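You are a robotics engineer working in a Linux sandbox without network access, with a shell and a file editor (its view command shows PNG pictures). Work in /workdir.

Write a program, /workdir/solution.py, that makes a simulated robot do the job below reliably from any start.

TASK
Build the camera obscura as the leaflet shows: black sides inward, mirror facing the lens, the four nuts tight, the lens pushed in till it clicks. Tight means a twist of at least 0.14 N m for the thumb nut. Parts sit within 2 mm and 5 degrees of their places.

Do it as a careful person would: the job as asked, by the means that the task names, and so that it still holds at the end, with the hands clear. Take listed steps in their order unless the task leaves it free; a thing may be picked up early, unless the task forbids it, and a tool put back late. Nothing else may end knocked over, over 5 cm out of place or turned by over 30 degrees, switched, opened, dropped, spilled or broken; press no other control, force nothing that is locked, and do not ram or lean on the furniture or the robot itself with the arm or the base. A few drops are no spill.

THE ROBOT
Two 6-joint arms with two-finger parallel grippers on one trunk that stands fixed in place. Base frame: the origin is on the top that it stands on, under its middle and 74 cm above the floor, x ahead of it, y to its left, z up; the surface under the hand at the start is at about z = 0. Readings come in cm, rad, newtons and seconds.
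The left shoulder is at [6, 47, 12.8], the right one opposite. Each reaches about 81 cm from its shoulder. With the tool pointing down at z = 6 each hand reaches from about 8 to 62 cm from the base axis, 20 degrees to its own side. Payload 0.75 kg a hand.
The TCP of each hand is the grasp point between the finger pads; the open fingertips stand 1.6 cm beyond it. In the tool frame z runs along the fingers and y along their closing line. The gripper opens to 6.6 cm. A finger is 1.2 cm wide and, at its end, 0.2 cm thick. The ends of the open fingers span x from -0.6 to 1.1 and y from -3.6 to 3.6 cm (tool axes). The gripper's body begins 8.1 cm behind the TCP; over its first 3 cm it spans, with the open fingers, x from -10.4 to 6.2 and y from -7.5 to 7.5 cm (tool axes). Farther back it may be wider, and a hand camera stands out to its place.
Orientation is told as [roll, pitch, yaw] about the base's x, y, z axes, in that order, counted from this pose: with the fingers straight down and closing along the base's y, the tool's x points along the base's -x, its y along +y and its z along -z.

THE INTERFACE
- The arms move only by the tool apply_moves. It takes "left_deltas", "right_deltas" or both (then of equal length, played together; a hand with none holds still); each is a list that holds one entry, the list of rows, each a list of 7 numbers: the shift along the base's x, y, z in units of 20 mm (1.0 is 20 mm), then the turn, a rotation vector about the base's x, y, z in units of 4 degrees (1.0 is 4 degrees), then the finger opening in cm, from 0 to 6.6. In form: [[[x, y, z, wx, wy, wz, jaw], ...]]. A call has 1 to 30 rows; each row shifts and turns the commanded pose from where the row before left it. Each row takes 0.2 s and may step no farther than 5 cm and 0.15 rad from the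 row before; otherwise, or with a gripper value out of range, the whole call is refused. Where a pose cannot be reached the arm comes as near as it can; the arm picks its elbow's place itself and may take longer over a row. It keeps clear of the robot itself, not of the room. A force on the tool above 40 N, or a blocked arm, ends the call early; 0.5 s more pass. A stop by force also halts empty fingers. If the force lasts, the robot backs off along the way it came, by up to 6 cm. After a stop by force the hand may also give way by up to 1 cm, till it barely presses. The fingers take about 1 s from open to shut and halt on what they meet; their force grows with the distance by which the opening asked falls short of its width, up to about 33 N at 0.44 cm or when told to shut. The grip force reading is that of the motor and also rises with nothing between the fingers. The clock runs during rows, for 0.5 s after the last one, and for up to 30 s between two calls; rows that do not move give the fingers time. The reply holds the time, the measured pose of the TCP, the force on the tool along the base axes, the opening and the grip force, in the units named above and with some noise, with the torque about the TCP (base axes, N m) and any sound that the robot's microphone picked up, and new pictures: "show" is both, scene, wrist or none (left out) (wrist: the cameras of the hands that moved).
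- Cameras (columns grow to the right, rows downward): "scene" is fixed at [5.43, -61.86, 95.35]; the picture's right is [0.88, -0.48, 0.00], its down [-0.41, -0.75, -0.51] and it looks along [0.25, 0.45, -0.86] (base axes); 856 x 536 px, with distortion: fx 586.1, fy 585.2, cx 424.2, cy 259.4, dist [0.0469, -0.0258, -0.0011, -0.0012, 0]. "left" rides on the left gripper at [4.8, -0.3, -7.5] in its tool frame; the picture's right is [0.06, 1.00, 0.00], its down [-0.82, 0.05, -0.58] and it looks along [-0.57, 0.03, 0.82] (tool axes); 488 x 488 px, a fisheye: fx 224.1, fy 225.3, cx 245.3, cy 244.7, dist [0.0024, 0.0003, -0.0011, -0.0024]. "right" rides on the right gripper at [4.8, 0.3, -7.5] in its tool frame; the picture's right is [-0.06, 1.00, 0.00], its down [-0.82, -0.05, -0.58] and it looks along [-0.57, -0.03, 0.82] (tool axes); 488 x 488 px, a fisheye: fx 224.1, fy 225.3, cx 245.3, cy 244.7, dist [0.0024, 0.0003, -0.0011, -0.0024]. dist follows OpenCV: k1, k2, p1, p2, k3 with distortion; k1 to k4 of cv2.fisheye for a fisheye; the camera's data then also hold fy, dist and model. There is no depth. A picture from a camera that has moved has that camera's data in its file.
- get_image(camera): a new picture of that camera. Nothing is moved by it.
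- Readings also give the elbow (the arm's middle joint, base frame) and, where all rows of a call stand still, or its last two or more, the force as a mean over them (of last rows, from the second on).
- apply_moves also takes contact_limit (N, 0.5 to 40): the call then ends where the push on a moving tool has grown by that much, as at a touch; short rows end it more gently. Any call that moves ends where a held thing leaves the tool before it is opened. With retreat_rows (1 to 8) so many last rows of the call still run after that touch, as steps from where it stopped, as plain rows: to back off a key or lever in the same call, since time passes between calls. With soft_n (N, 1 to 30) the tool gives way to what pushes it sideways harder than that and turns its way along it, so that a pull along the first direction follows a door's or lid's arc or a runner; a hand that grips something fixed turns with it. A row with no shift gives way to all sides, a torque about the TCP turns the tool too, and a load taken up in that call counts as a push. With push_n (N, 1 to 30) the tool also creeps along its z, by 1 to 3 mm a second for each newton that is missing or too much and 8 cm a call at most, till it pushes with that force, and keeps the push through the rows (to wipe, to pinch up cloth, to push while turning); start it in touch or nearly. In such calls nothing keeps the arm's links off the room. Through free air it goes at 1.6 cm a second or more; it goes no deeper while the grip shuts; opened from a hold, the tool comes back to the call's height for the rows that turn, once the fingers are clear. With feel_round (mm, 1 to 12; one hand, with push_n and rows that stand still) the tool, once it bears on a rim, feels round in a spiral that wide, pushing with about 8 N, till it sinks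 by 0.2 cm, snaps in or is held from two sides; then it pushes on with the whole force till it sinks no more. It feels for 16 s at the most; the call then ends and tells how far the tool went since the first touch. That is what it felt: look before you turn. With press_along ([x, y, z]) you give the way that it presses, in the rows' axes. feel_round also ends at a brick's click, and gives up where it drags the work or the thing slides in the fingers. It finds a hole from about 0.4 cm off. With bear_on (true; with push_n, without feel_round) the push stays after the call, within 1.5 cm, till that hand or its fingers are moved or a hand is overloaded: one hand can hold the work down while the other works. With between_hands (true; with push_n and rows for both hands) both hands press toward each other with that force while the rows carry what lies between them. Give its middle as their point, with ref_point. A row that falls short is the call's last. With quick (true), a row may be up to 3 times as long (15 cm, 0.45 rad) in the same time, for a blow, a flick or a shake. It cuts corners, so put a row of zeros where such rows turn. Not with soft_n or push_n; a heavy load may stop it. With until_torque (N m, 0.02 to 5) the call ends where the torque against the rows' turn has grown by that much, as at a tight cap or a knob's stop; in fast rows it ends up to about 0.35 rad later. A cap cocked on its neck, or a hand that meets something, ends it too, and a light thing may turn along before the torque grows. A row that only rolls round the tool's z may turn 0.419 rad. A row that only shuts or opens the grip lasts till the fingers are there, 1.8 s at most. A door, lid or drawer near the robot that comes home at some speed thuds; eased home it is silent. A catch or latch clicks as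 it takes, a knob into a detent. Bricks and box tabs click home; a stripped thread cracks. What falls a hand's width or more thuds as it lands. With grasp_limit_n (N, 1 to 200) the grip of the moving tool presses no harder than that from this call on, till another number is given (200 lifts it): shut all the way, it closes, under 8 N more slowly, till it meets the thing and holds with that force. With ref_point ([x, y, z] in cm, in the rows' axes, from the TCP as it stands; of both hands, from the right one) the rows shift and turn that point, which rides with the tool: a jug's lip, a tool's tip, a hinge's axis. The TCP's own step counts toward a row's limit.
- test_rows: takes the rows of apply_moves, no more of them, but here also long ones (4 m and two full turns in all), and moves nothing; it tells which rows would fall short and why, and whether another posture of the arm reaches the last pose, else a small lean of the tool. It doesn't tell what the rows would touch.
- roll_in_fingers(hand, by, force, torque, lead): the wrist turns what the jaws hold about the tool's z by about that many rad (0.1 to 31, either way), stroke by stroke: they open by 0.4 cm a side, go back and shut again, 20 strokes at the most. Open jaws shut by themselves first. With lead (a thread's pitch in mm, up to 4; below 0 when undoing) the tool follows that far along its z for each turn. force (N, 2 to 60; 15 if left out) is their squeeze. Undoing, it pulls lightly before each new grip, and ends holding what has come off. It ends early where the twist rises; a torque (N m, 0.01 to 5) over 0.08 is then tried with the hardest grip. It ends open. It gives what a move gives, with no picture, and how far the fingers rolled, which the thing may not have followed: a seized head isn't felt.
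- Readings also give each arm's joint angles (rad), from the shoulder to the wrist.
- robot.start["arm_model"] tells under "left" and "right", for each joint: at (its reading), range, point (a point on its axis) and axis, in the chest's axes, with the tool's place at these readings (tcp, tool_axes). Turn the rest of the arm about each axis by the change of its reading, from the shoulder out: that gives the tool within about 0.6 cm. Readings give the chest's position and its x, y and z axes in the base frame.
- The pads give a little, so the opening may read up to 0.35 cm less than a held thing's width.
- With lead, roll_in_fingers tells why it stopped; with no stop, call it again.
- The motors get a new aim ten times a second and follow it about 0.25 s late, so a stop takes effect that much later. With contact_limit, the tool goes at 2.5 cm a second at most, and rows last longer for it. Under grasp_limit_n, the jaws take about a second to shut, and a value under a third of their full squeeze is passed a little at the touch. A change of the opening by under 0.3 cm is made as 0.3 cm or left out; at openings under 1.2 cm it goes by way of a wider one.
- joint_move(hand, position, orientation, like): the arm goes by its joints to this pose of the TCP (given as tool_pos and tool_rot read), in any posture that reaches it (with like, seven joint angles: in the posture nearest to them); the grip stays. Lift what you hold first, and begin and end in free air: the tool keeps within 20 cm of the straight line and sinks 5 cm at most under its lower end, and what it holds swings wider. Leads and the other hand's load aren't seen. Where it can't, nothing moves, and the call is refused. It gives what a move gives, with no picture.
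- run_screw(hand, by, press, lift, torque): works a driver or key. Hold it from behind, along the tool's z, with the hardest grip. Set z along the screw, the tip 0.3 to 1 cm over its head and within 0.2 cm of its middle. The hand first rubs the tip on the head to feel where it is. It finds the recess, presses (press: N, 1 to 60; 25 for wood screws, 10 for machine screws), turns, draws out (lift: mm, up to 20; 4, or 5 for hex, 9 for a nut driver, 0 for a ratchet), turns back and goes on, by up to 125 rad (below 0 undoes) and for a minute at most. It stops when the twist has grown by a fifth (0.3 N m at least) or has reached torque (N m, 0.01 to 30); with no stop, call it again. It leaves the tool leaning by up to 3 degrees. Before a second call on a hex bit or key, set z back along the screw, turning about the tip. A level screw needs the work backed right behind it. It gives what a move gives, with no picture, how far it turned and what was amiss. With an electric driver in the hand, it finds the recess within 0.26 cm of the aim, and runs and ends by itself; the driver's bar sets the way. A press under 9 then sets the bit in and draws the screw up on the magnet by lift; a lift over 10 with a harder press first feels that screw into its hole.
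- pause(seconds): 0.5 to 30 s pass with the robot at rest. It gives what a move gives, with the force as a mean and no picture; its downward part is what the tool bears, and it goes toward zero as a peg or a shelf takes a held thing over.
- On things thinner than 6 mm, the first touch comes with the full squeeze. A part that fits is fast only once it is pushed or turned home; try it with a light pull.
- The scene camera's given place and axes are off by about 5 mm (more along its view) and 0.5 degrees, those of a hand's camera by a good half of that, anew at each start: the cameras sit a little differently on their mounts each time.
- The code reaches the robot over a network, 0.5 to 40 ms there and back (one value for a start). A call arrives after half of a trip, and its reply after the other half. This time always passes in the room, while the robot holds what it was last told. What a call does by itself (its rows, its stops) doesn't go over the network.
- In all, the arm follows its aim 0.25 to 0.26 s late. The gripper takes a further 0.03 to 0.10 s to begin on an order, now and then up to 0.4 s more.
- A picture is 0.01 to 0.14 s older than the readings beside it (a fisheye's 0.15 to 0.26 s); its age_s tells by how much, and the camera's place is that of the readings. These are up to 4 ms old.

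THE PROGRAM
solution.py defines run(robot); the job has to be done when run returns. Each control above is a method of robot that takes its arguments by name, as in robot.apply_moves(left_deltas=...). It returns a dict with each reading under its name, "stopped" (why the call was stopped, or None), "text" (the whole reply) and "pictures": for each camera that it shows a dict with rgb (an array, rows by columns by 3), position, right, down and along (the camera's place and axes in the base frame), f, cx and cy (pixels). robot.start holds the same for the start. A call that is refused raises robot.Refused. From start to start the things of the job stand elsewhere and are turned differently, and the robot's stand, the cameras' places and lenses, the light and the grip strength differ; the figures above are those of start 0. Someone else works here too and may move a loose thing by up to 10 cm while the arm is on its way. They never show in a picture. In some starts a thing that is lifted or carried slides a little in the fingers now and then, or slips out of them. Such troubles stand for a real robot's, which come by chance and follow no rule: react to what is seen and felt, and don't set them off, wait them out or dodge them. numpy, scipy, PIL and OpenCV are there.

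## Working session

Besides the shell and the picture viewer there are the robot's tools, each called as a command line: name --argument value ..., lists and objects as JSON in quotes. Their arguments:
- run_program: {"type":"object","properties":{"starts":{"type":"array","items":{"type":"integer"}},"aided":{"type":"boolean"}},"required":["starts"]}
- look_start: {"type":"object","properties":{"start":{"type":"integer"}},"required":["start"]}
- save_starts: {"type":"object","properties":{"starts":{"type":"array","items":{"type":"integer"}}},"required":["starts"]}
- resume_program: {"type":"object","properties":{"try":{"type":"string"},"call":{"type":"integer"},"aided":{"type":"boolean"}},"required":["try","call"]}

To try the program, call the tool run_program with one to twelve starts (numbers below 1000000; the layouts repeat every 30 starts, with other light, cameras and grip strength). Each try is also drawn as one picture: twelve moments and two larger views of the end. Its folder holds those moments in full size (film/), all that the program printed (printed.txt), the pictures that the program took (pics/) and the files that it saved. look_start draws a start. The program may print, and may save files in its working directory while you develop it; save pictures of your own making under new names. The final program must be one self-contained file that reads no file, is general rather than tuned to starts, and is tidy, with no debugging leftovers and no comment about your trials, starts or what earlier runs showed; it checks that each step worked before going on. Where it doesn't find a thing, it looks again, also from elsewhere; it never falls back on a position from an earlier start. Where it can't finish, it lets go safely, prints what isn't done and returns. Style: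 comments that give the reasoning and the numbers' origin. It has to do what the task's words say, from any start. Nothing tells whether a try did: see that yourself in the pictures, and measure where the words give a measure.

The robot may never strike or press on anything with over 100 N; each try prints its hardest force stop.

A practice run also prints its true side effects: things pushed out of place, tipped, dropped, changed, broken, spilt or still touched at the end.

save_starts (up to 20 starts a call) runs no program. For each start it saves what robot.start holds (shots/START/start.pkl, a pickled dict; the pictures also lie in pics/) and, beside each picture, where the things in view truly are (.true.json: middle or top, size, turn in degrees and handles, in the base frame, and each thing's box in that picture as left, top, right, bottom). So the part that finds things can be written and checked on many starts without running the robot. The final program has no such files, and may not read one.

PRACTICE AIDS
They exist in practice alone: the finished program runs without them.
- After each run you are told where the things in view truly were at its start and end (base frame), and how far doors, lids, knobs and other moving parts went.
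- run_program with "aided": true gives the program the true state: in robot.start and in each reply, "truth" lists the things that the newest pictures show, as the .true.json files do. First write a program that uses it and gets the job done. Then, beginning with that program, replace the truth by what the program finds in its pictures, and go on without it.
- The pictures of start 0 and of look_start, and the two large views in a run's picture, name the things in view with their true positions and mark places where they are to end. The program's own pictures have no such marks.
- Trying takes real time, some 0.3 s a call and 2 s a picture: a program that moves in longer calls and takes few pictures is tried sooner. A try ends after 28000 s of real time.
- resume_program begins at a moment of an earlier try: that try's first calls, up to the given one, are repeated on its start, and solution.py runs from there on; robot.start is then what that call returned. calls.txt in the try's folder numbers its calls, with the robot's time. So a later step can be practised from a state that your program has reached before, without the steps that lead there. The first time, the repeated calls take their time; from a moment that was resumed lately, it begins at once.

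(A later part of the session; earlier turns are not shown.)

run_program --starts '[60,66,71,83,65,77,62,67,73,76,82,87]' --aided true

```text
start 60: the program ran to its end; ended at 1052 s after 469 calls; force stops 0; side effects: obscura front is still touched; picture: runs/063_start60/film.png
truly, at the start (base frame, cm): camera base middle [25.4, -7.8, 5.5], turned -3.0 degrees; mirror block middle [30.5, -53.0, 3.1], turned -109.0 degrees; grooved post middle [55.8, 18.9, 4.0], turned -66.0 degrees; grooved post middle [19.7, 12.7, 4.0], turned -174.0 degrees; grooved post middle [37.1, 32.0, 4.0], turned -128.0 degrees; grooved post middle [32.2, 18.8, 4.0], turned -178.0 degrees; side panel middle [27.5, 11.8, 4.6], turned -102.0 degrees; side panel middle [39.4, 11.5, 4.6], turned -65.0 degrees; end panel middle [30.4, 29.8, 4.6], turned -99.0 degrees; lens board middle [16.6, 20.3, 4.6], turned -80.0 degrees; top plate middle [21.8, -32.9, 1.4], turned -11.0 degrees; frosted screen middle [59.4, -44.5, 0.7], turned -105.0 degrees; viewing hood middle [44.3, -26.4, 2.8], turned 35.0 degrees; thumb nut middle [36.9, 24.7, 0.6], turned 29.0 degrees; thumb nut middle [35.1, -35.2, 0.6], turned 101.0 degrees; thumb nut middle [43.6, -15.5, 0.6], turned -164.0 degrees
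truly, at the end (base frame, cm): camera base middle [19.2, -4.9, 5.5], turned 7.0 degrees; mirror block middle [21.1, -4.6, 4.9], turned 7.0 degrees; grooved post middle [25.8, 0.3, 5.4], turned -175.0 degrees; grooved post middle [12.5, -10.0, 5.4], turned 97.0 degrees; grooved post middle [26.8, -8.2, 5.4], turned 99.0 degrees; grooved post middle [11.5, -1.5, 5.4], turned -81.0 degrees; side panel middle [31.0, -47.4, 25.9], turned -72.0 degrees; side panel middle [18.6, -0.5, 5.6], turned -173.0 degrees; end panel middle [30.4, 29.8, 4.6], turned -99.0 degrees; lens board middle [16.6, 20.3, 4.6], turned -80.0 degrees; top plate middle [21.8, -32.9, 1.4], turned -11.0 degrees; frosted screen middle [59.4, -44.5, 0.7], turned -105.0 degrees; viewing hood middle [44.3, -26.4, 2.8], turned 35.0 degrees; thumb nut middle [36.9, 24.7, 0.6], turned 29.0 degrees; thumb nut middle [35.1, -35.2, 0.6], turned 101.0 degrees; thumb nut middle [43.6, -15.5, 0.6], turned -164.0 degrees
is out of reach #467
TROUBLE a pose is out of reach #467
TROUBLE a pose is out of reach #467
TROUBLE a pose is out of reach #467
TROUBLE a pose is out of reach #467
STOPPED too many setbacks 11 1043.0

start 66: the program ran to its end; ended at 2942 s after 1436 calls; force stops 20, the hardest at 51 N; side effects: none; picture: runs/063_start66/film.png
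truly, at the start (base frame, cm): camera base middle [21.1, 21.5, 5.5], turned 61.0 degrees; mirror block middle [25.4, -22.6, 3.1], turned -98.0 degrees; grooved post middle [37.7, 28.0, 4.0], turned -172.0 degrees; grooved post middle [43.0, 64.2, 4.0], turned -109.0 degrees; grooved post middle [39.7, 22.1, 4.0], turned -142.0 degrees; grooved post middle [30.7, 46.4, 4.0], turned 35.0 degrees; side panel middle [24.2, 42.5, 4.6], turned -98.0 degrees; side panel middle [35.5, 38.1, 4.6], turned -88.0 degrees; end panel middle [41.0, 51.7, 4.6], turned -68.0 degrees; lens board middle [27.5, 54.3, 4.6], turned -82.0 degrees; top plate middle [23.5, -5.3, 1.4], turned 91.0 degrees; frosted screen middle [41.3, -25.3, 0.7], turned -27.0 degrees; viewing hood middle [51.1, -11.7, 2.8], turned 92.0 degrees; thumb nut middle [50.3, 37.5, 0.6], turned 34.0 degrees; thumb nut middle [41.9, 12.0, 0.6], turned -132.0 degrees; thumb nut middle [50.0, 20.3, 0.6], turned 33.0 degrees
truly, at the end (base frame, cm): camera base middle [15.8, 16.5, 5.5], turned 77.0 degrees; grooved post middle [21.6, 22.6, 5.4], turned 167.0 degrees; grooved post middle [18.5, 8.5, 5.4], turned 77.0 degrees; grooved post middle [13.2, 24.4, 5.4], turned -102.0 degrees; grooved post middle [10.1, 10.4, 5.4], turned -12.0 degrees; side panel middle [11.6, 17.4, 5.6], turned -102.0 degrees; end panel middle [17.4, 23.5, 5.6], turned 167.0 degrees; lens board middle [14.2, 9.0, 5.6], turned -13.0 degrees; top plate middle [15.9, 16.5, 10.8], turned 77.0 degrees; frosted screen middle [16.3, 18.4, 10.9], turned -13.0 degrees; viewing hood middle [16.3, 18.4, 12.9], turned 77.0 degrees; thumb nut middle [18.5, 8.5, 10.8], turned -31.0 degrees; thumb nut middle [13.2, 24.4, 10.8], turned -50.0 degrees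; thumb nut middle [10.1, 10.4, 10.8], turned 40.0 degrees; thumb nut middle [21.6, 22.6, 10.8], turned -12.0 degrees; lens barrel middle [13.8, 7.1, 5.6], turned 169.0 degrees
t of reach #1382
TROUBLE the lens is lost #1394
LOST lens [ 38. -13.   3.] #1396
heard: snap #1428
lens l 35 True  0.70 seen 0.67/0.67 p6 0.32 -13 p10 0.14 -28 p14 -0.17 -23 h -0.14 #1429
BUILT 2928.9

start 71: the program ran to its end; ended at 1785 s after 921 calls; force stops 0; side effects: none; picture: runs/063_start71/film.png
truly, at the start (base frame, cm): camera base middle [25.6, 3.8, 5.5], turned -9.0 degrees; mirror block middle [18.1, -28.9, 3.1], turned -91.0 degrees; grooved post middle [47.3, 5.7, 4.0], turned -33.0 degrees; grooved post middle [47.2, 30.7, 4.0], turned -141.0 degrees; grooved post middle [8.3, 9.7, 4.0], turned 28.0 degrees; grooved post middle [11.2, 26.6, 4.0], turned -64.0 degrees; side panel middle [25.8, 25.3, 4.6], turned -97.0 degrees; side panel middle [35.2, 22.5, 4.6], turned -82.0 degrees; end panel middle [37.2, 37.5, 4.6], turned -81.0 degrees; lens board middle [20.4, 37.7, 4.6], turned -102.0 degrees; top plate middle [33.4, -25.9, 1.4], turned -177.0 degrees; frosted screen middle [44.7, -40.1, 0.7], turned 22.0 degrees; viewing hood middle [48.3, -7.8, 2.8], turned -98.0 degrees; thumb nut middle [44.9, -17.2, 0.6], turned -105.0 degrees; thumb nut middle [13.2, -15.7, 0.6], turned -120.0 degrees; thumb nut middle [24.2, -12.7, 0.6], turned -24.0 degrees
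truly, at the end (base frame, cm): camera base middle [20.0, 3.4, 5.5], turned -25.0 degrees; grooved post middle [15.3, 10.4, 5.4], turned -115.0 degrees; grooved post middle [11.7, 2.6, 5.4], turned -25.0 degrees; grooved post middle [24.6, -3.6, 5.4], turned 65.0 degrees; side panel middle [18.2, -0.5, 5.6], turned -25.0 degrees; lens board middle [13.0, 6.7, 5.6], turned -115.0 degrees; top plate middle [20.0, 3.3, 10.8], turned -25.0 degrees; frosted screen middle [21.8, 2.5, 10.9], turned -25.0 degrees; viewing hood middle [21.9, 2.5, 12.9], turned -26.0 degrees; thumb nut middle [15.4, 10.4, 10.8], turned -3.0 degrees; thumb nut middle [11.6, 2.6, 10.8], turned 114.0 degrees; thumb nut middle [24.7, -3.6, 10.8], turned -78.0 degrees; thumb nut middle [28.4, 4.2, 10.8], turned 41.0 degrees; lens barrel middle [11.3, 7.5, 5.6], turned 70.0 degrees; slotted holder middle [37.5, 37.6, 1.1], turned -80.0 degrees; slotted holder middle [21.0, 37.6, 1.1], turned -102.0 degrees
0.73 [1 0 0] [0 0 0] -0.1 t0
relay lens r [  4. -22.   2.] #874
heard: snap #910
lens l 45 True  0.94 0.49 seen 0.57/0.57 p6 0.42 -6 p10 -0.01 -10 p14 -0.22 -16 p18 -0.41 -22 h -0.29 #914
BUILT 1773.6

start 83: the program ran to its end; ended at 3714 s after 1901 calls; force stops 1, the hardest at 51 N; side effects: none; picture: runs/063_start83/film.png
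truly, at the start (base frame, cm): camera base middle [24.9, -12.8, 5.5], turned -177.0 degrees; mirror block middle [24.6, -49.6, 3.1], turned -82.0 degrees; grooved post middle [58.4, 23.5, 4.0], turned -153.0 degrees; grooved post middle [40.8, -10.9, 4.0], turned -116.0 degrees; grooved post middle [49.8, 8.8, 4.0], turned 146.0 degrees; grooved post middle [65.5, 18.9, 4.0], turned -84.0 degrees; side panel middle [25.9, 12.7, 4.6], turned -56.0 degrees; side panel middle [42.0, 10.6, 4.6], turned -69.0 degrees; end panel middle [30.1, 26.3, 4.6], turned -97.0 degrees; lens board middle [12.7, 23.0, 4.6], turned -59.0 degrees; top plate middle [35.1, -33.3, 1.4], turned 42.0 degrees; frosted screen middle [4.4, -28.8, 0.7], turned -172.0 degrees; viewing hood middle [54.3, -47.1, 2.8], turned -152.0 degrees; thumb nut middle [42.6, 25.6, 0.6], turned 131.0 degrees; thumb nut middle [39.5, -16.2, 0.6], turned 96.0 degrees; thumb nut middle [46.9, -8.5, 0.6], turned 163.0 degrees
truly, at the end (base frame, cm): camera base middle [16.1, 0.9, 5.5], turned 146.0 degrees; grooved post middle [12.6, 8.5, 5.4], turned -124.0 degrees; grooved post middle [19.7, -6.7, 5.4], turned 57.0 degrees; grooved post middle [24.5, 0.4, 5.4], turned 145.0 degrees; grooved post middle [7.8, 1.3, 5.4], turned -34.0 degrees; side panel middle [18.5, 4.4, 5.6], turned 146.0 degrees; side panel middle [13.7, -2.7, 5.6], turned -34.0 degrees; lens board middle [21.6, -2.9, 5.6], turned -124.0 degrees; top plate middle [16.1, 0.8, 10.8], turned 146.0 degrees; frosted screen middle [14.4, 1.9, 10.9], turned -124.0 degrees; viewing hood middle [14.4, 2.0, 12.9], turned 146.0 degrees; thumb nut middle [12.6, 8.4, 10.8], turned -156.0 degrees; thumb nut middle [7.8, 1.3, 10.8], turned -15.0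 degrees; thumb nut middle [19.7, -6.7, 10.8], turned 8.0 degrees; thumb nut middle [24.5, 0.4, 10.8], turned -170.0 degrees; lens barrel middle [36.0, -51.9, 2.7], turned 123.0 degrees
 lens does not go into its seat #1860
TROUBLE the lens is lost #1882
LOST lens [ 36. -55.   3.] #1884
TROUBLE the lens is lost #1893
LOST lens [ 36. -51.   2.] #1893
STOPPED too many setbacks 1 3706.9

start 65: the program ran to its end; ended at 2078 s after 1089 calls; force stops 0; side effects: none; picture: runs/063_start65/film.png
truly, at the start (base frame, cm): camera base middle [29.6, 13.7, 5.5], turned -87.0 degrees; mirror block middle [14.7, -25.6, 3.1], turned -61.0 degrees; grooved post middle [17.1, 10.6, 4.0], turned -107.0 degrees; grooved post middle [52.3, 33.6, 4.0], turned 150.0 degrees; grooved post middle [21.7, 51.6, 4.0], turned -136.0 degrees; grooved post middle [7.0, 29.9, 1.1], turned -148.0 degrees; side panel middle [14.7, 27.4, 4.6], turned -108.0 degrees; side panel middle [39.1, 31.6, 4.6], turned -78.0 degrees; end panel middle [29.7, 34.1, 4.6], turned -109.0 degrees; lens board middle [24.7, 44.4, 4.6], turned -99.0 degrees; top plate middle [26.2, -12.7, 1.4], turned -11.0 degrees; frosted screen middle [42.3, -24.1, 0.7], turned 179.0 degrees; viewing hood middle [67.5, -24.9, 2.8], turned -65.0 degrees; thumb nut middle [47.2, 21.6, 0.6], turned 15.0 degrees; thumb nut middle [50.1, -4.1, 0.6], turned 56.0 degrees; thumb nut middle [61.0, 38.7, 0.6], turned -28.0 degrees
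truly, at the end (base frame, cm): camera base middle [26.8, 16.3, 5.5], turned -101.0 degrees; grooved post middle [21.2, 10.1, 5.4], turned -11.0 degrees; grooved post middle [23.9, 24.3, 5.4], turned -100.0 degrees; grooved post middle [32.4, 22.6, 5.4], turned 168.0 degrees; grooved post middle [29.7, 8.4, 5.4], turned 169.0 degrees; end panel middle [25.4, 9.3, 5.6], turned -11.0 degrees; lens board middle [28.2, 24.0, 5.6], turned 169.0 degrees; top plate middle [26.8, 16.4, 10.8], turned -101.0 degrees; frosted screen middle [26.4, 14.4, 10.9], turned 79.0 degrees; viewing hood middle [26.4, 14.4, 12.9], turned -102.0 degrees; thumb nut middle [21.2, 10.1, 10.8], turned 47.0 degrees; thumb nut middle [23.9, 24.2, 10.8], turned -38.0 degrees; thumb nut middle [32.4, 22.6, 10.8], turned 88.0 degrees; thumb nut middle [29.7, 8.4, 10.8], turned -46.0 degrees; lens barrel middle [28.5, 25.8, 5.6], turned 166.0 degrees; slotted holder middle [25.2, 44.3, 1.1], turned -99.0 degrees
8 [0 0 1] [-1  1  0] -0.1 t0
relay lens r [ 20. -22.   2.] #1046
heard: snap #1079
lens l 44 True  0.97 0.56 seen 0.77/0.77 p6 0.59 -3 p10 0.22 -5 p14 0.01 -14 p18 -0.15 -18 h -0.09 #1083
BUILT 2070.2

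start 77: the program ran to its end; ended at 1594 s after 795 calls; force stops 0; side effects: none; picture: runs/063_start77/film.png
truly, at the start (base frame, cm): camera base middle [31.7, -8.8, 5.5], turned -93.0 degrees; mirror block middle [31.3, -50.8, 3.1], turned -111.0 degrees; grooved post middle [56.9, 26.4, 4.0], turned 114.0 degrees; grooved post middle [46.2, -7.0, 4.0], turned 127.0 degrees; grooved post middle [32.0, 24.2, 4.0], turned 22.0 degrees; grooved post middle [25.8, 31.1, 4.0], turned 27.0 degrees; side panel middle [26.3, 17.0, 4.6], turned -74.0 degrees; side panel middle [36.6, 11.6, 4.6], turned -78.0 degrees; end panel middle [42.7, 28.5, 4.6], turned -77.0 degrees; lens board middle [11.7, 27.9, 4.6], turned -105.0 degrees; top plate middle [18.5, -30.8, 1.4], turned 61.0 degrees; frosted screen middle [38.8, -60.9, 0.7], turned -100.0 degrees; viewing hood middle [45.1, -26.5, 2.8], turned -141.0 degrees; thumb nut middle [24.5, 5.9, 0.6], turned -135.0 degrees; thumb nut middle [36.4, -28.6, 0.6], turned -47.0 degrees; thumb nut middle [17.1, -10.0, 0.6], turned 157.0 degrees
truly, at the end (base frame, cm): camera base middle [22.5, 3.3, 5.5], turned 139.0 degrees; mirror block middle [21.1, 4.6, 4.9], turned 139.0 degrees; grooved post middle [14.2, 4.8, 5.4], turned -41.0 degrees; grooved post middle [25.2, -4.6, 5.4], turned 50.0 degrees; grooved post middle [30.8, 1.8, 5.4], turned 139.0 degrees; grooved post middle [19.9, 11.3, 5.4], turned -131.0 degrees; side panel middle [25.3, 6.6, 5.6], turned 139.0 degrees; side panel middle [19.7, 0.1, 5.6], turned -41.0 degrees; lens board middle [28.3, -1.7, 5.6], turned 49.0 degrees; top plate middle [22.6, 3.3, 10.8], turned 139.0 degrees; frosted screen middle [38.8, -60.9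, 0.7], turned -100.0 degrees; viewing hood middle [45.1, -26.5, 2.8], turned -141.0 degrees; thumb nut middle [19.9, 11.3, 10.8], turned -149.0 degrees; thumb nut middle [25.1, -4.6, 10.8], turned 146.0 degrees; thumb nut middle [35.4, 7.0, 1.0], turned 132.0 degrees; thumb nut middle [14.2, 4.8, 10.8], turned -174.0 degrees
 tug 0.11 s5 T 17 21 19 25 h -0.15 #731
nut l 0 False  0.07 tug 0.44 h -0.05 #787
TROUBLE the nut is lost #787
LOST nut [30.  3. 11.] #789
STOPPED there is no way to bring the nut to its seat 4 1588.0

start 62: the program ran to its end; ended at 1936 s after 964 calls; force stops 0; side effects: none; picture: runs/063_start62/film.png
truly, at the start (base frame, cm): camera base middle [31.6, -0.6, 5.5], turned -163.0 degrees; mirror block middle [20.6, -39.8, 3.1], turned -53.0 degrees; grooved post middle [53.1, 25.7, 4.0], turned -163.0 degrees; grooved post middle [43.9, 35.6, 4.0], turned 27.0 degrees; grooved post middle [14.2, 20.7, 4.0], turned 140.0 degrees; grooved post middle [22.1, 36.7, 4.0], turned -49.0 degrees; side panel middle [23.0, 26.2, 4.6], turned -114.0 degrees; side panel middle [41.4, 20.7, 4.6], turned -84.0 degrees; end panel middle [34.1, 30.0, 4.6], turned -92.0 degrees; lens board middle [11.5, 28.6, 4.6], turned -78.0 degrees; top plate middle [27.8, -23.2, 1.4], turned 15.0 degrees; frosted screen middle [32.7, -43.6, 0.7], turned -59.0 degrees; viewing hood middle [48.5, -26.8, 2.8], turned -11.0 degrees; thumb nut middle [48.9, 19.1, 0.6], turned -149.0 degrees; thumb nut middle [51.2, 8.0, 0.6], turned -35.0 degrees; thumb nut middle [32.8, 14.8, 0.6], turned 29.0 degrees
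truly, at the end (base frame, cm): camera base middle [18.3, 6.9, 5.5], turned -158.0 degrees; grooved post middle [23.4, 13.6, 5.4], turned -158.0 degrees; grooved post middle [13.2, 0.3, 5.4], turned 22.0 degrees; grooved post middle [26.6, 5.6, 5.4], turned 112.0 degrees; grooved post middle [10.0, 8.3, 5.4], turned -68.0 degrees; side panel middle [19.9, 2.9, 5.6], turned 22.0 degrees; side panel middle [16.7, 11.0, 5.6], turned -159.0 degrees; lens board middle [25.5, 9.7, 5.6], turned 112.0 degrees; top plate middle [18.3, 6.9, 10.8], turned -159.0 degrees; frosted screen middle [16.4, 6.2, 10.9], turned -68.0 degrees; viewing hood middle [16.4, 6.2, 12.9], turned -158.0 degrees; thumb nut middle [23.4, 13.6, 10.8], turned -43.0 degrees; thumb nut middle [10.0, 8.3, 10.8], turned 61.0 degrees; thumb nut middle [13.2, 0.3, 10.8], turned 153.0 degrees; lens barrel middle [27.2, 10.4, 5.6], turned 99.0 degrees; slotted holder middle [33.8, 30.1, 1.1], turned -91.0 degrees
 0] [0 0 0] -0.1 t0
 ?0.56 [0 0 0] [0 1 0] -0.1 t0
relay lens r [ 10. -24.   2.] #919
heard: snap #954
lens l 48 True  0.71 seen 0.72/0.72 p6 0.19 -9 p10 0.15 -17 p14 0.03 -19 h 0.06 #958
BUILT 1927.2

start 67: the program ran to its end; ended at 454 s after 220 calls; force stops 0; side effects: none; picture: runs/063_start67/film.png
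truly, at the start (base frame, cm): camera base middle [29.7, -13.6, 5.5], turned -16.0 degrees; mirror block middle [20.9, -49.6, 3.1], turned -101.0 degrees; grooved post middle [46.4, 2.0, 4.0], turned 130.0 degrees; grooved post middle [33.6, 1.2, 4.0], turned 165.0 degrees; grooved post middle [47.1, 38.0, 4.0], turned 45.0 degrees; grooved post middle [47.9, 22.2, 4.0], turned -39.0 degrees; side panel middle [15.9, 8.4, 4.6], turned -70.0 degrees; side panel middle [33.4, 12.8, 4.6], turned -111.0 degrees; end panel middle [25.0, 26.4, 4.6], turned -88.0 degrees; lens board middle [12.2, 20.6, 4.6], turned -90.0 degrees; top plate middle [22.2, -33.3, 1.4], turned 179.0 degrees; frosted screen middle [55.8, -43.3, 0.7], turned -101.0 degrees; viewing hood middle [39.8, -36.1, 2.8], turned 116.0 degrees; thumb nut middle [10.9, -6.9, 0.6], turned 87.0 degrees; thumb nut middle [39.1, 3.8, 0.6], turned -91.0 degrees; thumb nut middle [41.3, 14.9, 0.6], turned -145.0 degrees
truly, at the end (base frame, cm): camera base middle [20.7, -5.4, 5.5], turned 34.0 degrees; mirror block middle [20.9, -49.6, 3.1], turned -101.0 degrees; grooved post middle [46.4, 2.0, 4.0], turned 130.0 degrees; grooved post middle [33.6, 1.2, 4.0], turned 165.0 degrees; grooved post middle [47.1, 38.0, 4.0], turned 45.0 degrees; grooved post middle [47.9, 22.2, 4.0], turned -39.0 degrees; side panel middle [15.9, 8.4, 4.6], turned -70.0 degrees; side panel middle [33.4, 12.8, 4.6], turned -111.0 degrees; end panel middle [25.0, 26.4, 4.6], turned -88.0 degrees; lens board middle [12.2, 20.6, 4.6], turned -90.0 degrees; top plate middle [22.2, -33.3, 1.4], turned 179.0 degrees; frosted screen middle [55.8, -43.3, 0.7], turned -101.0 degrees; viewing hood middle [39.8, -36.1, 2.8], turned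 116.0 degrees; thumb nut middle [-2.6, -24.1, 0.6], turned 87.0 degrees; thumb nut middle [39.1, 3.8, 0.6], turned -91.0 degrees; thumb nut middle [41.3, 14.9, 0.6], turned -145.0 degrees
 way #164
TROUBLE the mirror block is lost #187
LOST mirror block [ 22. -50.   3.] #189
TROUBLE the mirror block is lost #213
LOST mirror block [ 22. -50.   3.] #215
STOPPED too many setbacks 17 446.4

start 73: the program ran to its end; ended at 1700 s after 853 calls; force stops 0; side effects: none; picture: runs/063_start73/film.png
truly, at the start (base frame, cm): camera base middle [16.0, -11.1, 5.5], turned -6.0 degrees; mirror block middle [23.9, -50.3, 3.1], turned -64.0 degrees; grooved post middle [36.0, -4.0, 4.0], turned -18.0 degrees; grooved post middle [26.5, 20.8, 4.0], turned -115.0 degrees; grooved post middle [18.5, 25.7, 4.0], turned -41.0 degrees; grooved post middle [43.6, 16.3, 4.0], turned -134.0 degrees; side panel middle [20.3, 6.9, 4.6], turned -104.0 degrees; side panel middle [29.9, 6.5, 4.6], turned -64.0 degrees; end panel middle [25.8, 27.6, 4.6], turned -93.0 degrees; lens board middle [11.1, 25.2, 4.6], turned -94.0 degrees; top plate middle [24.4, -38.4, 1.4], turned 9.0 degrees; frosted screen middle [38.8, -57.5, 0.7], turned -40.0 degrees; viewing hood middle [45.3, -37.1, 2.8], turned -40.0 degrees; thumb nut middle [41.6, -18.4, 0.6], turned -87.0 degrees; thumb nut middle [32.4, -25.2, 0.6], turned 13.0 degrees; thumb nut middle [42.3, -4.5, 0.6], turned -127.0 degrees
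truly, at the end (base frame, cm): camera base middle [17.5, -10.8, 5.5], turned -10.0 degrees; grooved post middle [23.8, -16.3, 5.4], turned 82.0 degrees; grooved post middle [9.6, -13.8, 5.4], turned -9.0 degrees; grooved post middle [11.1, -5.3, 5.4], turned -100.0 degrees; grooved post middle [25.3, -7.8, 5.4], turned 170.0 degrees; side panel middle [18.2, -6.6, 5.6], turned 170.0 degrees; side panel middle [16.8, -15.1, 5.6], turned -10.0 degrees; end panel middle [24.5, -12.0, 5.6], turned 80.0 degrees; lens board middle [9.9, -9.5, 5.6], turned -100.0 degrees; top plate middle [17.4, -10.9, 10.8], turned -10.0 degrees; frosted screen middle [19.4, -11.2, 10.9], turned -10.0 degrees; viewing hood middle [19.4, -11.2, 12.9], turned -10.0 degrees; thumb nut middle [25.3, -7.8, 10.8], turned 98.0 degrees; thumb nut middle [11.1, -5.4, 10.8], turned -119.0 degrees; thumb nut middle [23.9, -16.3, 10.8], turned 35.0 degrees; thumb nut middle [9.6, -13.8, 10.8], turned 147.0 degrees
1/0.11 h 0.04 #808
 ?0.52 [1 0 0] [-2  0  0] -0.1 t0
 ?0.53 [1 0 0] [3 0 0] -0.1 t0
heard: snap #843
lens r 62 True  0.63 seen 0.63/0.63 p6 0.21 -3 p10 0.07 -12 p14 -0.06 -15 h -0.02 #847
BUILT 1687.2

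start 76: the program ran to its end; ended at 310 s after 132 calls; force stops 0; side effects: none; picture: runs/063_start76/film.png
truly, at the start (base frame, cm): camera base middle [34.1, -2.7, 5.5], turned -88.0 degrees; mirror block middle [20.1, -38.7, 3.1], turned -83.0 degrees; grooved post middle [22.7, 18.6, 4.0], turned -136.0 degrees; grooved post middle [41.0, 18.6, 4.0], turned -9.0 degrees; grooved post middle [48.3, 44.0, 4.0], turned -122.0 degrees; grooved post middle [38.0, 23.7, 4.0], turned 132.0 degrees; side panel middle [11.6, 18.6, 4.6], turned -78.0 degrees; side panel middle [30.7, 20.4, 4.6], turned -73.0 degrees; end panel middle [38.8, 35.0, 4.6], turned -65.0 degrees; lens board middle [26.1, 40.1, 4.6], turned -69.0 degrees; top plate middle [35.5, -23.5, 1.4], turned -96.0 degrees; frosted screen middle [36.7, -50.6, 0.7], turned -93.0 degrees; viewing hood middle [60.5, -36.2, 2.8], turned -56.0 degrees; thumb nut middle [24.6, 12.8, 0.6], turned 117.0 degrees; thumb nut middle [15.7, 0.1, 0.6], turned -120.0 degrees; thumb nut middle [44.7, -10.1, 0.6], turned -137.0 degrees
truly, at the end (base frame, cm): camera base middle [21.3, -2.5, 5.5], turned 5.0 degrees; mirror block middle [20.1, -38.7, 3.1], turned -83.0 degrees; grooved post middle [22.7, 18.6, 4.0], turned -136.0 degrees; grooved post middle [41.0, 18.6, 4.0], turned -9.0 degrees; grooved post middle [48.3, 44.0, 4.0], turned -122.0 degrees; grooved post middle [38.0, 23.7, 4.0], turned 132.0 degrees; side panel middle [11.6, 18.6, 4.6], turned -78.0 degrees; side panel middle [30.7, 20.4, 4.6], turned -73.0 degrees; end panel middle [38.8, 35.0, 4.6], turned -65.0 degrees; lens board middle [26.1, 40.1, 4.6], turned -69.0 degrees; top plate middle [35.5, -23.5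, 1.4], turned -96.0 degrees; frosted screen middle [36.7, -50.6, 0.7], turned -93.0 degrees; viewing hood middle [60.5, -36.2, 2.8], turned -56.0 degrees; thumb nut middle [24.6, 12.8, 0.6], turned 117.0 degrees; thumb nut middle [15.7, -25.9, 0.6], turned -109.0 degrees; thumb nut middle [44.7, -10.1, 0.6], turned -137.0 degrees
 want [ 0.    0.   39.79] miss [-0.2  0.3 -8.4] #99
TROUBLE the mirror block is lost #125
LOST mirror block [ 20. -39.   3.] #127
STOPPED there is no way to bring the mirror block to its seat 17 300.0

start 82: the program ran to its end; ended at 1864 s after 914 calls; force stops 0; side effects: none; picture: runs/063_start82/film.png
truly, at the start (base frame, cm): camera base middle [15.9, 0.6, 5.5], turned 0.0 degrees; mirror block middle [13.9, -32.3, 3.1], turned -84.0 degrees; grooved post middle [45.7, 40.5, 4.0], turned 173.0 degrees; grooved post middle [30.2, 17.1, 4.0], turned 37.0 degrees; grooved post middle [25.5, 19.2, 4.0], turned -46.0 degrees; grooved post middle [33.5, 12.5, 4.0], turned -161.0 degrees; side panel middle [13.2, 25.8, 4.6], turned -92.0 degrees; side panel middle [27.1, 30.3, 4.6], turned -86.0 degrees; end panel middle [29.0, 42.5, 4.6], turned -100.0 degrees; lens board middle [-1.2, 31.2, 4.6], turned -108.0 degrees; top plate middle [12.8, -16.8, 1.4], turned -86.0 degrees; frosted screen middle [26.0, -14.5, 0.7], turned 113.0 degrees; viewing hood middle [43.0, -28.7, 2.8], turned 121.0 degrees; thumb nut middle [-4.9, 10.2, 0.6], turned 40.0 degrees; thumb nut middle [20.5, 15.3, 0.6], turned -112.0 degrees; thumb nut middle [-1.5, -10.5, 0.6], turned 83.0 degrees
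truly, at the end (base frame, cm): camera base middle [17.9, 3.5, 5.5], turned 35.0 degrees; grooved post middle [21.3, 11.2, 5.4], turned -145.0 degrees; grooved post middle [26.2, 4.1, 5.4], turned 125.0 degrees; grooved post middle [14.5, -4.1, 5.4], turned 35.0 degrees; grooved post middle [9.5, 3.0, 5.4], turned -55.0 degrees; side panel middle [15.4, 7.1, 5.6], turned -145.0 degrees; side panel middle [20.4, 0.0, 5.6], turned 35.0 degrees; lens board middle [11.6, -0.9, 5.6], turned -55.0 degrees; top plate middle [17.9, 3.5, 10.8], turned 35.0 degrees; viewing hood middle [19.5, 4.6, 12.9], turned 35.0 degrees; thumb nut middle [21.3, 11.2, 10.8], turned 46.0 degrees; thumb nut middle [26.3, 4.1, 10.8], turned -41.0 degrees; thumb nut middle [14.4, -4.1, 10.8], turned 80.0 degrees; thumb nut middle [9.5, 3.0, 10.8], turned 46.0 degrees; lens barrel middle [10.0, -2.0, 5.6], turned -56.0 degrees; slotted holder middle [29.1, 42.5, 1.1], turned -100.0 degrees
3 [ 0 -1  1] [-1  0  0] -0.1 t0
 ?0.59 [0 0 0] [ 0 -1  0] -0.1 t0
heard: snap #904
lens r 36 True  0.98 0.49 seen 0.56/0.56 p6 0.39 -6 p10 0.13 -9 p14 -0.05 -16 p18 -0.22 -23 h -0.07 #908
BUILT 1856.3

start 87: the program ran to its end; ended at 1355 s after 671 calls; force stops 0; side effects: none; picture: runs/063_start87/film.png
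truly, at the start (base frame, cm): camera base middle [29.3, -7.6, 5.5], turned -108.0 degrees; mirror block middle [30.6, -49.4, 3.1], turned -62.0 degrees; grooved post middle [52.2, 8.4, 4.0], turned 154.0 degrees; grooved post middle [55.9, 14.3, 4.0], turned -74.0 degrees; grooved post middle [8.9, 18.6, 4.0], turned -176.0 degrees; grooved post middle [33.7, 7.7, 4.0], turned -176.0 degrees; side panel middle [25.0, 12.0, 4.6], turned -90.0 degrees; side panel middle [38.3, 14.5, 4.6], turned -96.0 degrees; end panel middle [46.2, 30.1, 4.6], turned -97.0 degrees; lens board middle [21.4, 25.9, 4.6], turned -71.0 degrees; top plate middle [14.2, -30.2, 1.4], turned 147.0 degrees; frosted screen middle [57.8, -49.6, 0.7], turned 83.0 degrees; viewing hood middle [37.8, -30.0, 2.8], turned -86.0 degrees; thumb nut middle [41.1, -18.1, 0.6], turned -22.0 degrees; thumb nut middle [59.7, 6.8, 0.6], turned 65.0 degrees; thumb nut middle [11.7, -0.4, 0.6], turned 81.0 degrees
truly, at the end (base frame, cm): camera base middle [20.2, -2.0, 5.5], turned 146.0 degrees; mirror block middle [18.6, -1.0, 4.9], turned 146.0 degrees; grooved post middle [23.8, -9.6, 5.4], turned 56.0 degrees; grooved post middle [11.8, -1.6, 5.4], turned -34.0 degrees; grooved post middle [16.6, 5.6, 5.4], turned -124.0 degrees; grooved post middle [28.6, -2.5, 5.4], turned 146.0 degrees; side panel middle [22.6, 1.6, 5.6], turned 146.0 degrees; side panel middle [17.8, -5.6, 5.6], turned -34.0 degrees; end panel middle [14.2, 2.0, 5.6], turned -124.0 degrees; lens board middle [26.6, -6.3, 5.6], turned 56.0 degrees; top plate middle [20.2, -2.0, 10.8], turned 145.0 degrees; frosted screen middle [57.8, -49.6, 0.7], turned 83.0 degrees; viewing hood middle [37.8, -30.0, 2.8], turned -86.0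 degrees; thumb nut middle [23.8, -9.6, 10.8], turned -157.0 degrees; thumb nut middle [59.7, 6.8, 0.6], turned 65.0 degrees; thumb nut middle [16.6, 5.6, 10.8], turned 177.0 degrees
l 1 True  0.39 tug 0.31 s5 T 19 23 21 22 h -0.00 #544
nut r 1 True  0.32 tug 0.15 s5 T 15 21 22 24 h -0.07 #630
TROUBLE the nut is lost #635
LOST nut [46. -5.  1.] #635
STOPPED not found: nut 5 1348.8
```

```bash
cd /workdir; cd runs; for n in 67 76; do echo == $n; grep -n "take mirror" 063_start$n/log.txt | head -3; awk '/take mirror/{f=1} f' 063_start$n/log.txt | grep -v "^  File\|^    " | cut -c1-170 | head -42; done
```

```text
== 67
25:  take mirror block right cost 1.5 lean 0 
53:  take mirror block right cost 1.4 lean 0 
58:  take mirror block right cost 1.7 lean 15 
  take mirror block right cost 1.5 lean 0 
   bare 0.88 of 967
   stop: None ["right hand out of reach, approached as far as the arm can: row 1 (row 1: the arm would meet the robot's body; short by 1.7 cm and 0.035 rad)"]
   stop: None ["right hand out of reach, approached as far as the arm can: row 1 (row 1: the arm would meet the robot's body; short by 1.5 cm and 0.017 rad)"]
   stop: None ["right hand out of reach, approached as far as the arm can: row 1 (row 1: the arm would meet the robot's body; short by 1.5 cm and 0.017 rad)"]
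   stop: None ["right hand out of reach, approached as far as the arm can: row 1 (row 1: the arm would meet the robot's body; short by 1.5 cm and 0.017 rad)"]
   stop: None ["right hand out of reach, approached as far as the arm can: row 1 (row 1: the arm would meet the robot's body; short by 1.4 cm and 0.017 rad)"]
   stop: None ["right hand out of reach, approached as far as the arm can: row 1 (row 1: the arm would meet the robot's body; short by 1.4 cm and 0.017 rad)"]
   stop: None ["right hand out of reach, approached as far as the arm can: row 1 (row 1: the arm would meet the robot's body; short by 1.4 cm and 0.017 rad)"]
   stop: None ["right hand out of reach, approached as far as the arm can: row 1 (row 1: the arm would meet the robot's body; short by 1.4 cm and 0.017 rad)"]
   bare 0.88 of 980
   stop: None ["right hand out of reach, approached as far as the arm can: row 1 (row 1: the arm would meet the robot's body; short by 1.6 cm and 0.017 rad)"]
   stop: None ["right hand out of reach, approached as far as the arm can: row 1 (row 1: the arm would meet the robot's body; short by 1.5 cm and 0.017 rad)"]
   stop: None ["right hand out of reach, approached as far as the arm can: row 1 (row 1: the arm would meet the robot's body; short by 1.4 cm and 0.017 rad)"]
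   stop: None ["right hand out of reach, approached as far as the arm can: row 1 (row 1: the arm would meet the robot's body; short by 1.5 cm and 0.017 rad)"]
   stop: None ["right hand out of reach, approached as far as the arm can: row 1 (row 1: the arm would meet the robot's body; short by 1.5 cm and 0.017 rad)"]
   stop: None ["right hand out of reach, approached as far as the arm can: row 1 (row 1: the arm would meet the robot's body; short by 1.5 cm and 0.017 rad)"]
   stop: None ["right hand out of reach, approached as far as the arm can: row 1 (row 1: the arm would meet the robot's body; short by 1.6 cm and 0.017 rad)"]
   stop: None ["right hand out of reach, approached as far as the arm can: row 1 (row 1: the arm would meet the robot's body; short by 1.5 cm and 0.017 rad)"]
   bare 0.89 of 980
TROUBLE the mirror block is lost #96
LOST mirror block [ 22. -50.   3.] #98
seek 0 3 missing [] []
  take mirror block right cost 1.4 lean 0 
   stop: None ["right hand out of reach, approached as far as the arm can: row 26 (row 26: the arm would meet the robot's body; short by 1.4 cm and 0.0 rad)"]
   stop: None ["right hand out of reach, approached as far as the arm can: row 1 (row 1: the arm would meet the robot's body; short by 1.5 cm and 0.017 rad)"]
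   stop: None ["right hand out of reach, approached as far as the arm can: row 1 (row 1: the arm would meet the robot's body; short by 1.2 cm and 0.017 rad)"]
TROUBLE the right arm was stopped on its way #104
  take mirror block right cost 1.7 lean 15 
   108 mirror 0.85 mm [0.2 0.2 1.1] deg [-0.  0.  0.]
   bare 0.88 of 1219
   stop: None ["right hand out of reach, approached as far as the arm can: row 1 (row 1: the arm would meet the robot's body; short by 1.1 cm and 0.017 rad)"]
   stop: None ["right hand out of reach, approached as far as the arm can: row 1 (row 1: the arm would meet the robot's body; short by 1.2 cm and 0.0 rad)"]
   stop: None ["right hand out of reach, approached as far as the arm can: row 1 (row 1: the arm would meet the robot's body; short by 1.1 cm and 0.0 rad)"]
   stop: None ["right hand out of reach, approached as far as the arm can: row 1 (row 1: the arm would meet the robot's body; short by 1.1 cm and 0.0 rad)"]
   stop: None ["right hand out of reach, approached as far as the arm can: row 1 (row 1: the arm would meet the robot's body; short by 1.1 cm and 0.0 rad)"]
   stop: None ["right hand out of reach, approached as far as the arm can: row 1 (row 1: the arm would meet the robot's body; short by 1.1 cm and 0.0 rad)"]
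   stop: None ["right hand out of reach, approached as far as the arm can: row 1 (row 1: the arm would meet the robot's body; short by 1.2 cm and 0.0 rad)"]
   stop: None ["right hand out of reach, approached as far as the arm can: row 1 (row 1: the arm would meet the robot's body; short by 1.1 cm and 0.0 rad)"]
   117 mirror 0.85 mm [0.1 0.1 0.1] deg [-0.  0.  0.]
   bare 0.88 of 1249
   stop: None ["right hand out of reach, approached as far as the arm can: row 1 (row 1: the arm would meet the robot's body; short by 1.3 cm and 0.0 rad)"]
== 76
34:  take mirror block right cost 1.0 lean 15 
  take mirror block right cost 1.0 lean 15 
   105 mirror 0.87 mm [ 0.7 -0.5  0.5] deg [-0.  -0.   0.1]
   bare 0.69 of 1110
   stop: None ["right hand out of reach, approached as far as the arm can: row 3 (row 3: the arm would meet the robot's body; short by 0.9 cm and 0.0 rad)"]
   stop: None ["right hand out of reach, approached as far as the arm can: row 1 (row 1: the arm would meet the robot's body; short by 0.9 cm and 0.0 rad)"]
   stop: None ["right hand out of reach, approached as far as the arm can: row 1 (row 1: the arm would meet the robot's body; short by 0.9 cm and 0.0 rad)"]
   stop: None ["right hand out of reach, approached as far as the arm can: row 1 (row 1: the arm would meet the robot's body; short by 0.9 cm and 0.0 rad)"]
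   stop: None ["right hand out of reach, approached as far as the arm can: row 1 (row 1: the arm would meet the robot's body; short by 0.9 cm and 0.0 rad)"]
   stop: None ["right hand out of reach, approached as far as the arm can: row 1 (row 1: the arm would meet the robot's body; short by 1.0 cm and 0.0 rad)"]
   stop: None ["right hand out of reach, approached as far as the arm can: row 1 (row 1: the arm would meet the robot's body; short by 0.9 cm and 0.0 rad)"]
   stop: None ["right hand out of reach, approached as far as the arm can: row 1 (row 1: the arm would meet the robot's body; short by 0.9 cm and 0.0 rad)"]
   114 mirror 0.79 mm [-0.4  0.1  0.3] deg [-0.  -0.  -0.2]
   bare 0.69 of 1544
   stop: None ["right hand out of reach, approached as far as the arm can: row 1 (row 1: the arm would meet the robot's body; short by 1.4 cm and 0.0 rad)"]
   stop: None ["right hand out of reach, approached as far as the arm can: row 1 (row 1: the arm would meet the robot's body; short by 1.4 cm and 0.0 rad)"]
   stop: None ["right hand out of reach, approached as far as the arm can: row 1 (row 1: the arm would meet the robot's body; short by 1.3 cm and 0.0 rad)"]
   stop: None ["right hand out of reach, approached as far as the arm can: row 1 (row 1: the arm would meet the robot's body; short by 1.2 cm and 0.0 rad)"]
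   stop: None ["right hand out of reach, approached as far as the arm can: row 1 (row 1: the arm would meet the robot's body; short by 1.4 cm and 0.0 rad)"]
   stop: None ["right hand out of reach, approached as far as the arm can: row 1 (row 1: the arm would meet the robot's body; short by 1.3 cm and 0.0 rad)"]
   stop: None ["right hand out of reach, approached as far as the arm can: row 1 (row 1: the arm would meet the robot's body; short by 1.3 cm and 0.0 rad)"]
   stop: None ["right hand out of reach, approached as far as the arm can: row 1 (row 1: the arm would meet the robot's body; short by 1.3 cm and 0.0 rad)"]
   123 mirror 0.81 mm [ 0.1  0.1 -0.1] deg [-0. -0. -0.]
   bare 0.68 of 1558
   123 at grasp off mm [-3.   7.5 35.2] deg [-0.5  0.4  0.3] Fz -0.5 gap 6.59
   124 shut off mm [-2.2  7.3 35.6] deg [-0.4  0.3  0.2] Fz -1.2 gap 0.0
TROUBLE the mirror block is lost #125
LOST mirror block [ 20. -39.   3.] #127
seek 0 3 missing [] []
Traceback (most recent call last):
f_rig.Stuck: there is no way to bring the mirror block to its seat

[fail] call 131 t=300 cpu=116
STOPPED there is no way to bring the mirror block to its seat 17 300.0
```

```bash
cd /workdir/runs; grep -c "robot's body" 06[23]_start*/log.txt | grep -v ":0"; grep -h "stop:" 063_start*/log.txt | sed 's/row [0-9]*//g; s/[0-9.]* cm.*//; s/[0-9.]* N.*/N/' | sort | uniq -c | sort -rn | cut -c1-200; ls 063_start76/pics | tail -12; ls 063_start76/film; cat 063_start76/pics/$(ls 063_start76/pics | grep json | tail -8 | head -1) | head -c 600
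```

```text
062_start36/log.txt:45
062_start41/log.txt:2
062_start48/log.txt:18
062_start53/log.txt:42
063_start62/log.txt:8
063_start67/log.txt:88
063_start76/log.txt:16
    133    stop:N
     14    stop: stopped in  (right hand): the arm was blocked (hand on something outside); the commanded pose is now the measured one []
     12    stop: stopped in  (right hand): the force on the tool passed its limit at N
      9    stop: stopped in  (left hand): the force on the tool passed its limit at N
      2    stop: stopped in  (right hand): the arm was blocked; the commanded pose is now the measured one []
129_right.json
129_right.png
138_right.json
138_right.png
148_right.json
148_right.png
154_right.json
154_right.png
155_right.json
155_right.png
157_right.json
157_right.png
00_0s.png
01_13s.png
02_33s.png
03_59s.png
04_79s.png
05_96s.png
06_144s.png
07_168s.png
08_206s.png
09_232s.png
10_279s.png
11_310s.png
{"position": [27.48, -5.3, 13.88], "right": [-0.3498, -0.9368, -0.0032], "down": [-0.7667, 0.2843, 0.5757], "along": [-0.5383, 0.2038, -0.8177], "f": 224.1, "cx": 245.3, "cy": 244.7, "fy": 225.3, "dist": [0.0024, 0.0003, -0.0011, -0.0024], "model": "fisheye", "age_s": 0.234}
```

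```bash
cd /workdir/runs; for n in 60 77 87 83 66; do echo == $n; grep -n "TROUBLE\|LOST\|STOPPED\|False" 063_start$n/log.txt | grep -v "^[0-9]*:    " | cut -c1-150 | uniq | head -32; done
```

```text
== 60
58:post l 15 False  9.60 9.59 9.60 h 9.60 #103
70:post l 13 False  9.61 9.00 8.43 h 8.43 #114
160:post l 13 False  9.73 9.75 9.05 8.15 seen 8.19/8.19 h 8.19 #211
292:side r 34 False  7.30 6.93 6.58 seen 6.58/7.34 h 6.58 #358
310:side r 19 False  7.66 7.18 7.13 7.08 h 7.08 #377
321:side r 21 False  7.38 6.91 6.53 seen 6.64/7.09 h 6.64 #387
342:side r 7 False  7.76 7.62 7.36 7.46 7.48 h 7.48 #409
352:side r 11 False  7.41 6.88 seen 6.74/7.32 h 6.74 #418
370:side r 0 False  7.62 7.20 7.15 7.10 h 7.10 #437
380:side r 1 False  7.41 6.88 seen 6.95/7.12 h 6.95 #446
399:side r 11 False  7.81 7.59 7.24 7.27 7.25 h 7.25 #465
402:TROUBLE the side panel does not go into its seat #467
403:TROUBLE a pose is out of reach #467
404:TROUBLE a pose is out of reach #467
405:TROUBLE a pose is out of reach #467
406:TROUBLE a pose is out of reach #467
407:TROUBLE a pose is out of reach #467
408:TROUBLE a pose is out of reach #467
409:TROUBLE a pose is out of reach #467
410:TROUBLE a pose is out of reach #467
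411:TROUBLE a pose is out of reach #467
412:TROUBLE a pose is out of reach #467
413:TROUBLE a pose is out of reach #467
426:STOPPED too many setbacks 11 1043.0
== 77
49:mirr r 0 False  0.50 0.51 0.50 h 0.50 #116
61:mirr r 0 False  0.52 0.43 0.21 seen 0.26/0.26 h 0.26 #126
585:nut l 0 False  0.07 tug 0.44 h -0.05 #787
586:TROUBLE the nut is lost #787
587:LOST nut [30.  3. 11.] #789
608:STOPPED there is no way to bring the nut to its seat 4 1588.0
== 87
492:TROUBLE the nut is lost #635
493:LOST nut [46. -5.  1.] #635
537:STOPPED not found: nut 5 1348.8
== 83
366:TROUBLE the nut is lost #462
367:LOST nut [43. 25.  1.] #462
706:lens r 69 False  0.75 seen 0.75/0.75 p6 0.24 -9 p10 0.24 -15 p14 0.22 -18 p18 0.20 -21 p22 0.13 -22 p26 0.11 -23 p30 0.05 -25 p34 -0.01 -29 h 0.00
727:lens r 74 False  0.57 seen 0.57/0.57 p6 0.23 -8 p10 0.23 -14 p14 0.23 -22 p18 0.21 -24 p22 0.20 -22 p26 0.13 -22 p30 0.09 -24 p34 0.04 -25 h 0.06 
746:lens r 76 False  0.81 seen 0.89/0.89 p6 0.31 -7 p10 0.30 -15 p14 0.30 -19 p18 0.29 -20 p22 0.25 -23 p26 0.21 -26 p30 0.15 -24 p34 0.10 -26 h 0.15 
765:lens r 76 False  0.64 seen 0.69/0.69 p6 0.38 -6 p10 0.37 -12 p14 0.38 -15 p18 0.37 -24 p22 0.33 -20 p26 0.31 -24 p30 0.31 -23 p34 0.26 -24 h 0.32 
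784:lens r 76 False  0.40 seen 0.36/0.36 p6 0.27 -13 p10 0.26 -13 p14 0.25 -16 p18 0.24 -17 p22 0.22 -18 p26 0.19 -26 p30 0.15 -23 p34 0.14 -28 h 0.17
805:lens r 78 False  0.70 seen 0.96/0.96 p6 0.42 -5 p10 -0.57 -5 p14 -0.63 -17 p18 -0.64 -23 p22 -0.71 -25 p26 -0.73 -26 p30 -0.76 -25 p34 -0.80 -28 h
819:lens r 78 False  0.64 seen 0.62/0.62 p6 -0.28 -2 p10 -0.81 -12 h -0.77 #1159
828:lens r 78 False  0.46 seen -0.08/-0.08 h -0.08 #1166
831:TROUBLE the lens does not go into its seat #1168
861:lens r 50 False  0.61 seen 0.59/0.59 p6 0.16 -9 p10 0.15 -14 p14 0.11 -19 p18 0.09 -20 p22 0.05 -23 p26 -0.09 -26 p30 -0.20 -28 p34 -0.28 -30 h -0
882:lens r 53 False  0.62 seen 0.60/0.60 p6 0.15 -8 p10 0.13 -16 p14 0.12 -19 p18 0.11 -20 p22 0.11 -25 p26 0.03 -26 p30 -0.07 -26 p34 -0.14 -26 h -0.
903:lens r 56 False  0.84 seen 0.87/0.87 p6 0.20 -4 p10 0.15 -13 p14 0.07 -15 p18 0.01 -21 p22 -0.03 -25 p26 -0.02 -25 p30 -0.04 -25 p34 -0.07 -26 h -
921:lens r 53 False  0.85 seen 0.81/0.81 p6 0.09 -4 p10 -0.03 -10 p14 -0.10 -15 p18 -0.19 -18 p22 -0.94 -17 h -0.70 #1305
933:lens r 29 False  0.80 h 0.80 #1317
952:lens r 29 False  0.73 seen 0.66/0.66 p6 0.37 -7 p10 0.34 -11 p14 0.27 -15 p18 0.06 -18 p22 -0.22 -20 p26 -0.37 -22 p30 -0.68 -26 p34 -0.56 1 h -0.
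971:lens r 27 False  0.63 seen 0.58/0.58 p6 -0.13 -5 p10 -0.16 -13 p14 -0.21 -16 p18 -0.25 -21 p22 -0.26 -22 p26 -0.35 -24 p30 -0.42 -27 p34 -0.59 -30
985:lens r 17 False  1.76 h 1.76 #1393
989:TROUBLE the lens does not go into its seat #1395
1016:lens r 53 False  0.78 seen 0.74/0.74 p6 0.20 -5 p10 0.20 -14 p14 0.18 -18 p18 0.15 -21 p22 0.12 -23 p26 0.10 -24 p30 0.03 -25 p34 -0.03 -28 h 0.0
1034:lens r 54 False  0.77 seen 0.75/0.75 p6 0.16 -6 p10 0.03 -13 p14 -0.03 -18 p18 -0.12 -20 p22 -0.19 -21 p26 -0.24 -23 p30 -0.34 -25 p34 -0.46 -25 
1057:lens r 44 False  0.77 seen 0.85/0.85 p6 0.28 -4 p10 0.20 -14 p14 0.17 -17 p18 0.08 -22 p22 0.06 -23 p26 -0.00 -24 p30 -0.09 -28 p34 -0.16 -29 h -
1075:lens r 43 False  0.76 seen 0.79/0.79 p6 0.37 -6 p10 0.31 -12 p14 0.26 -16 p18 0.11 -18 p22 -0.00 -20 p26 -0.30 -21 p30 -0.43 -22 p34 -0.52 -27 h 
1093:lens r 37 False  0.71 seen 0.58/0.58 p6 0.22 -5 p10 0.20 -13 p14 0.17 -16 p18 0.14 -19 p22 0.10 -22 p26 -0.03 -24 p30 -0.11 -27 p34 -0.17 -28 h -
1102:lens r 32 False  0.72 seen 1.31/1.31 h 1.31 #1571
1114:lens r 28 False  1.58 h 1.58 #1583
1130:lens r 27 False  0.84 seen 1.43/1.43 h 1.43 #1603
1133:TROUBLE the lens does not go into its seat #1605
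1148:TROUBLE the lens is lost #1624
1149:LOST lens [ 36. -56.   3.] #1626
1179:lens r 66 False  0.98 0.63 seen 0.59/0.59 p6 0.23 -5 p10 0.21 -12 p14 0.19 -18 p18 0.17 -21 p22 0.07 -22 p26 0.02 -23 p30 0.01 -23 p34 -0.04 -26 
== 66
45:mirr r 29 False  0.47 0.48 0.46 h 0.46 #100
624:TROUBLE the hood is lost #840
625:LOST hood [ 51. -10.   3.] #842
638:TROUBLE the hood is lost #860
639:LOST hood [52. -5.  3.] #862
692:lens r 41 False  0.83 seen 0.80/0.80 p6 0.66 -5 p10 0.50 -10 p14 0.25 -13 p18 0.33 2 h 0.32 #929
708:lens r 50 False  0.68 seen -0.13/-0.13 p6 -0.15 -10 p10 -0.29 -11 p14 -0.44 -17 p18 -0.53 -30 p22 -0.66 0 h -0.64 #955
725:lens r 52 False  0.57 seen 0.52/0.52 p6 0.28 -15 p10 0.29 -19 p14 0.23 -25 p18 0.17 -1 h 0.16 #984
743:lens r 65 False  0.67 seen 0.74/0.74 p6 0.09 -1 p10 -0.02 -26 p14 -0.05 -31 p18 -0.10 -37 p22 -0.16 -38 p26 -0.42 -38 p30 -1.48 -23 h -1.68 #1012
759:lens r 84 False  0.63 seen 0.86/0.86 p6 0.17 -1 p10 -0.59 -2 p14 -1.16 -23 h -1.13 #1037
778:lens r 100 False  0.69 h 0.69 #1056
801:lens r 105 False  0.44 h 0.44 #1075
824:lens r 109 False  0.42 h 0.42 #1094
828:TROUBLE the lens does not go into its seat #1096
858:lens r 41 False  0.68 seen 0.63/0.63 p6 0.61 -6 p10 0.47 -11 p14 0.39 -13 p18 0.25 2 h 0.23 #1146
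871:lens r 41 False  1.07 0.85 seen 1.15/1.15 h 1.15 #1159
883:lens r 37 False  1.00 0.86 seen 1.18/1.18 h 1.18 #1169
899:lens r 34 False  0.86 seen 0.84/0.84 p6 0.64 -2 p10 0.56 -16 p14 0.33 -17 p18 0.17 4 h 0.18 #1195
917:lens r 37 False  0.93 0.52 seen 0.46/0.46 p6 0.38 -9 p10 0.27 -17 p14 0.12 -0 h 0.20 #1222
928:lens r 39 False  1.02 0.74 seen 1.14/1.14 h 1.14 #1232
939:lens r 37 False  1.03 0.73 seen 1.21/1.21 h 1.21 #1240
953:lens r 33 False  1.07 0.99 0.99 0.88 0.80 h 0.80 #1253
956:TROUBLE the lens does not go into its seat #1255
958:TROUBLE a pose is out of reach #1265
987:lens r 39 False  1.07 0.77 seen 0.86/0.86 p6 0.86 -7 p10 0.71 -11 p14 0.51 -14 p18 0.15 -18 p22 0.10 3 h 0.15 #1311
1007:lens r 50 False  0.90 0.34 seen 0.25/0.25 p6 -0.08 -12 p10 -0.18 -25 p14 -0.21 -32 p18 -0.26 -35 p22 -0.29 -3 h -0.25 #1340
1030:lens r 48 False  0.61 seen 0.53/0.53 p6 0.46 -16 p10 0.43 -24 p14 0.25 -24 p18 -0.02 -30 p22 -1.27 -10 h -1.38 #1376
1038:TROUBLE a straight move is out of reach #1382
1046:TROUBLE the lens is lost #1394
1047:LOST lens [ 38. -13.   3.] #1396
```

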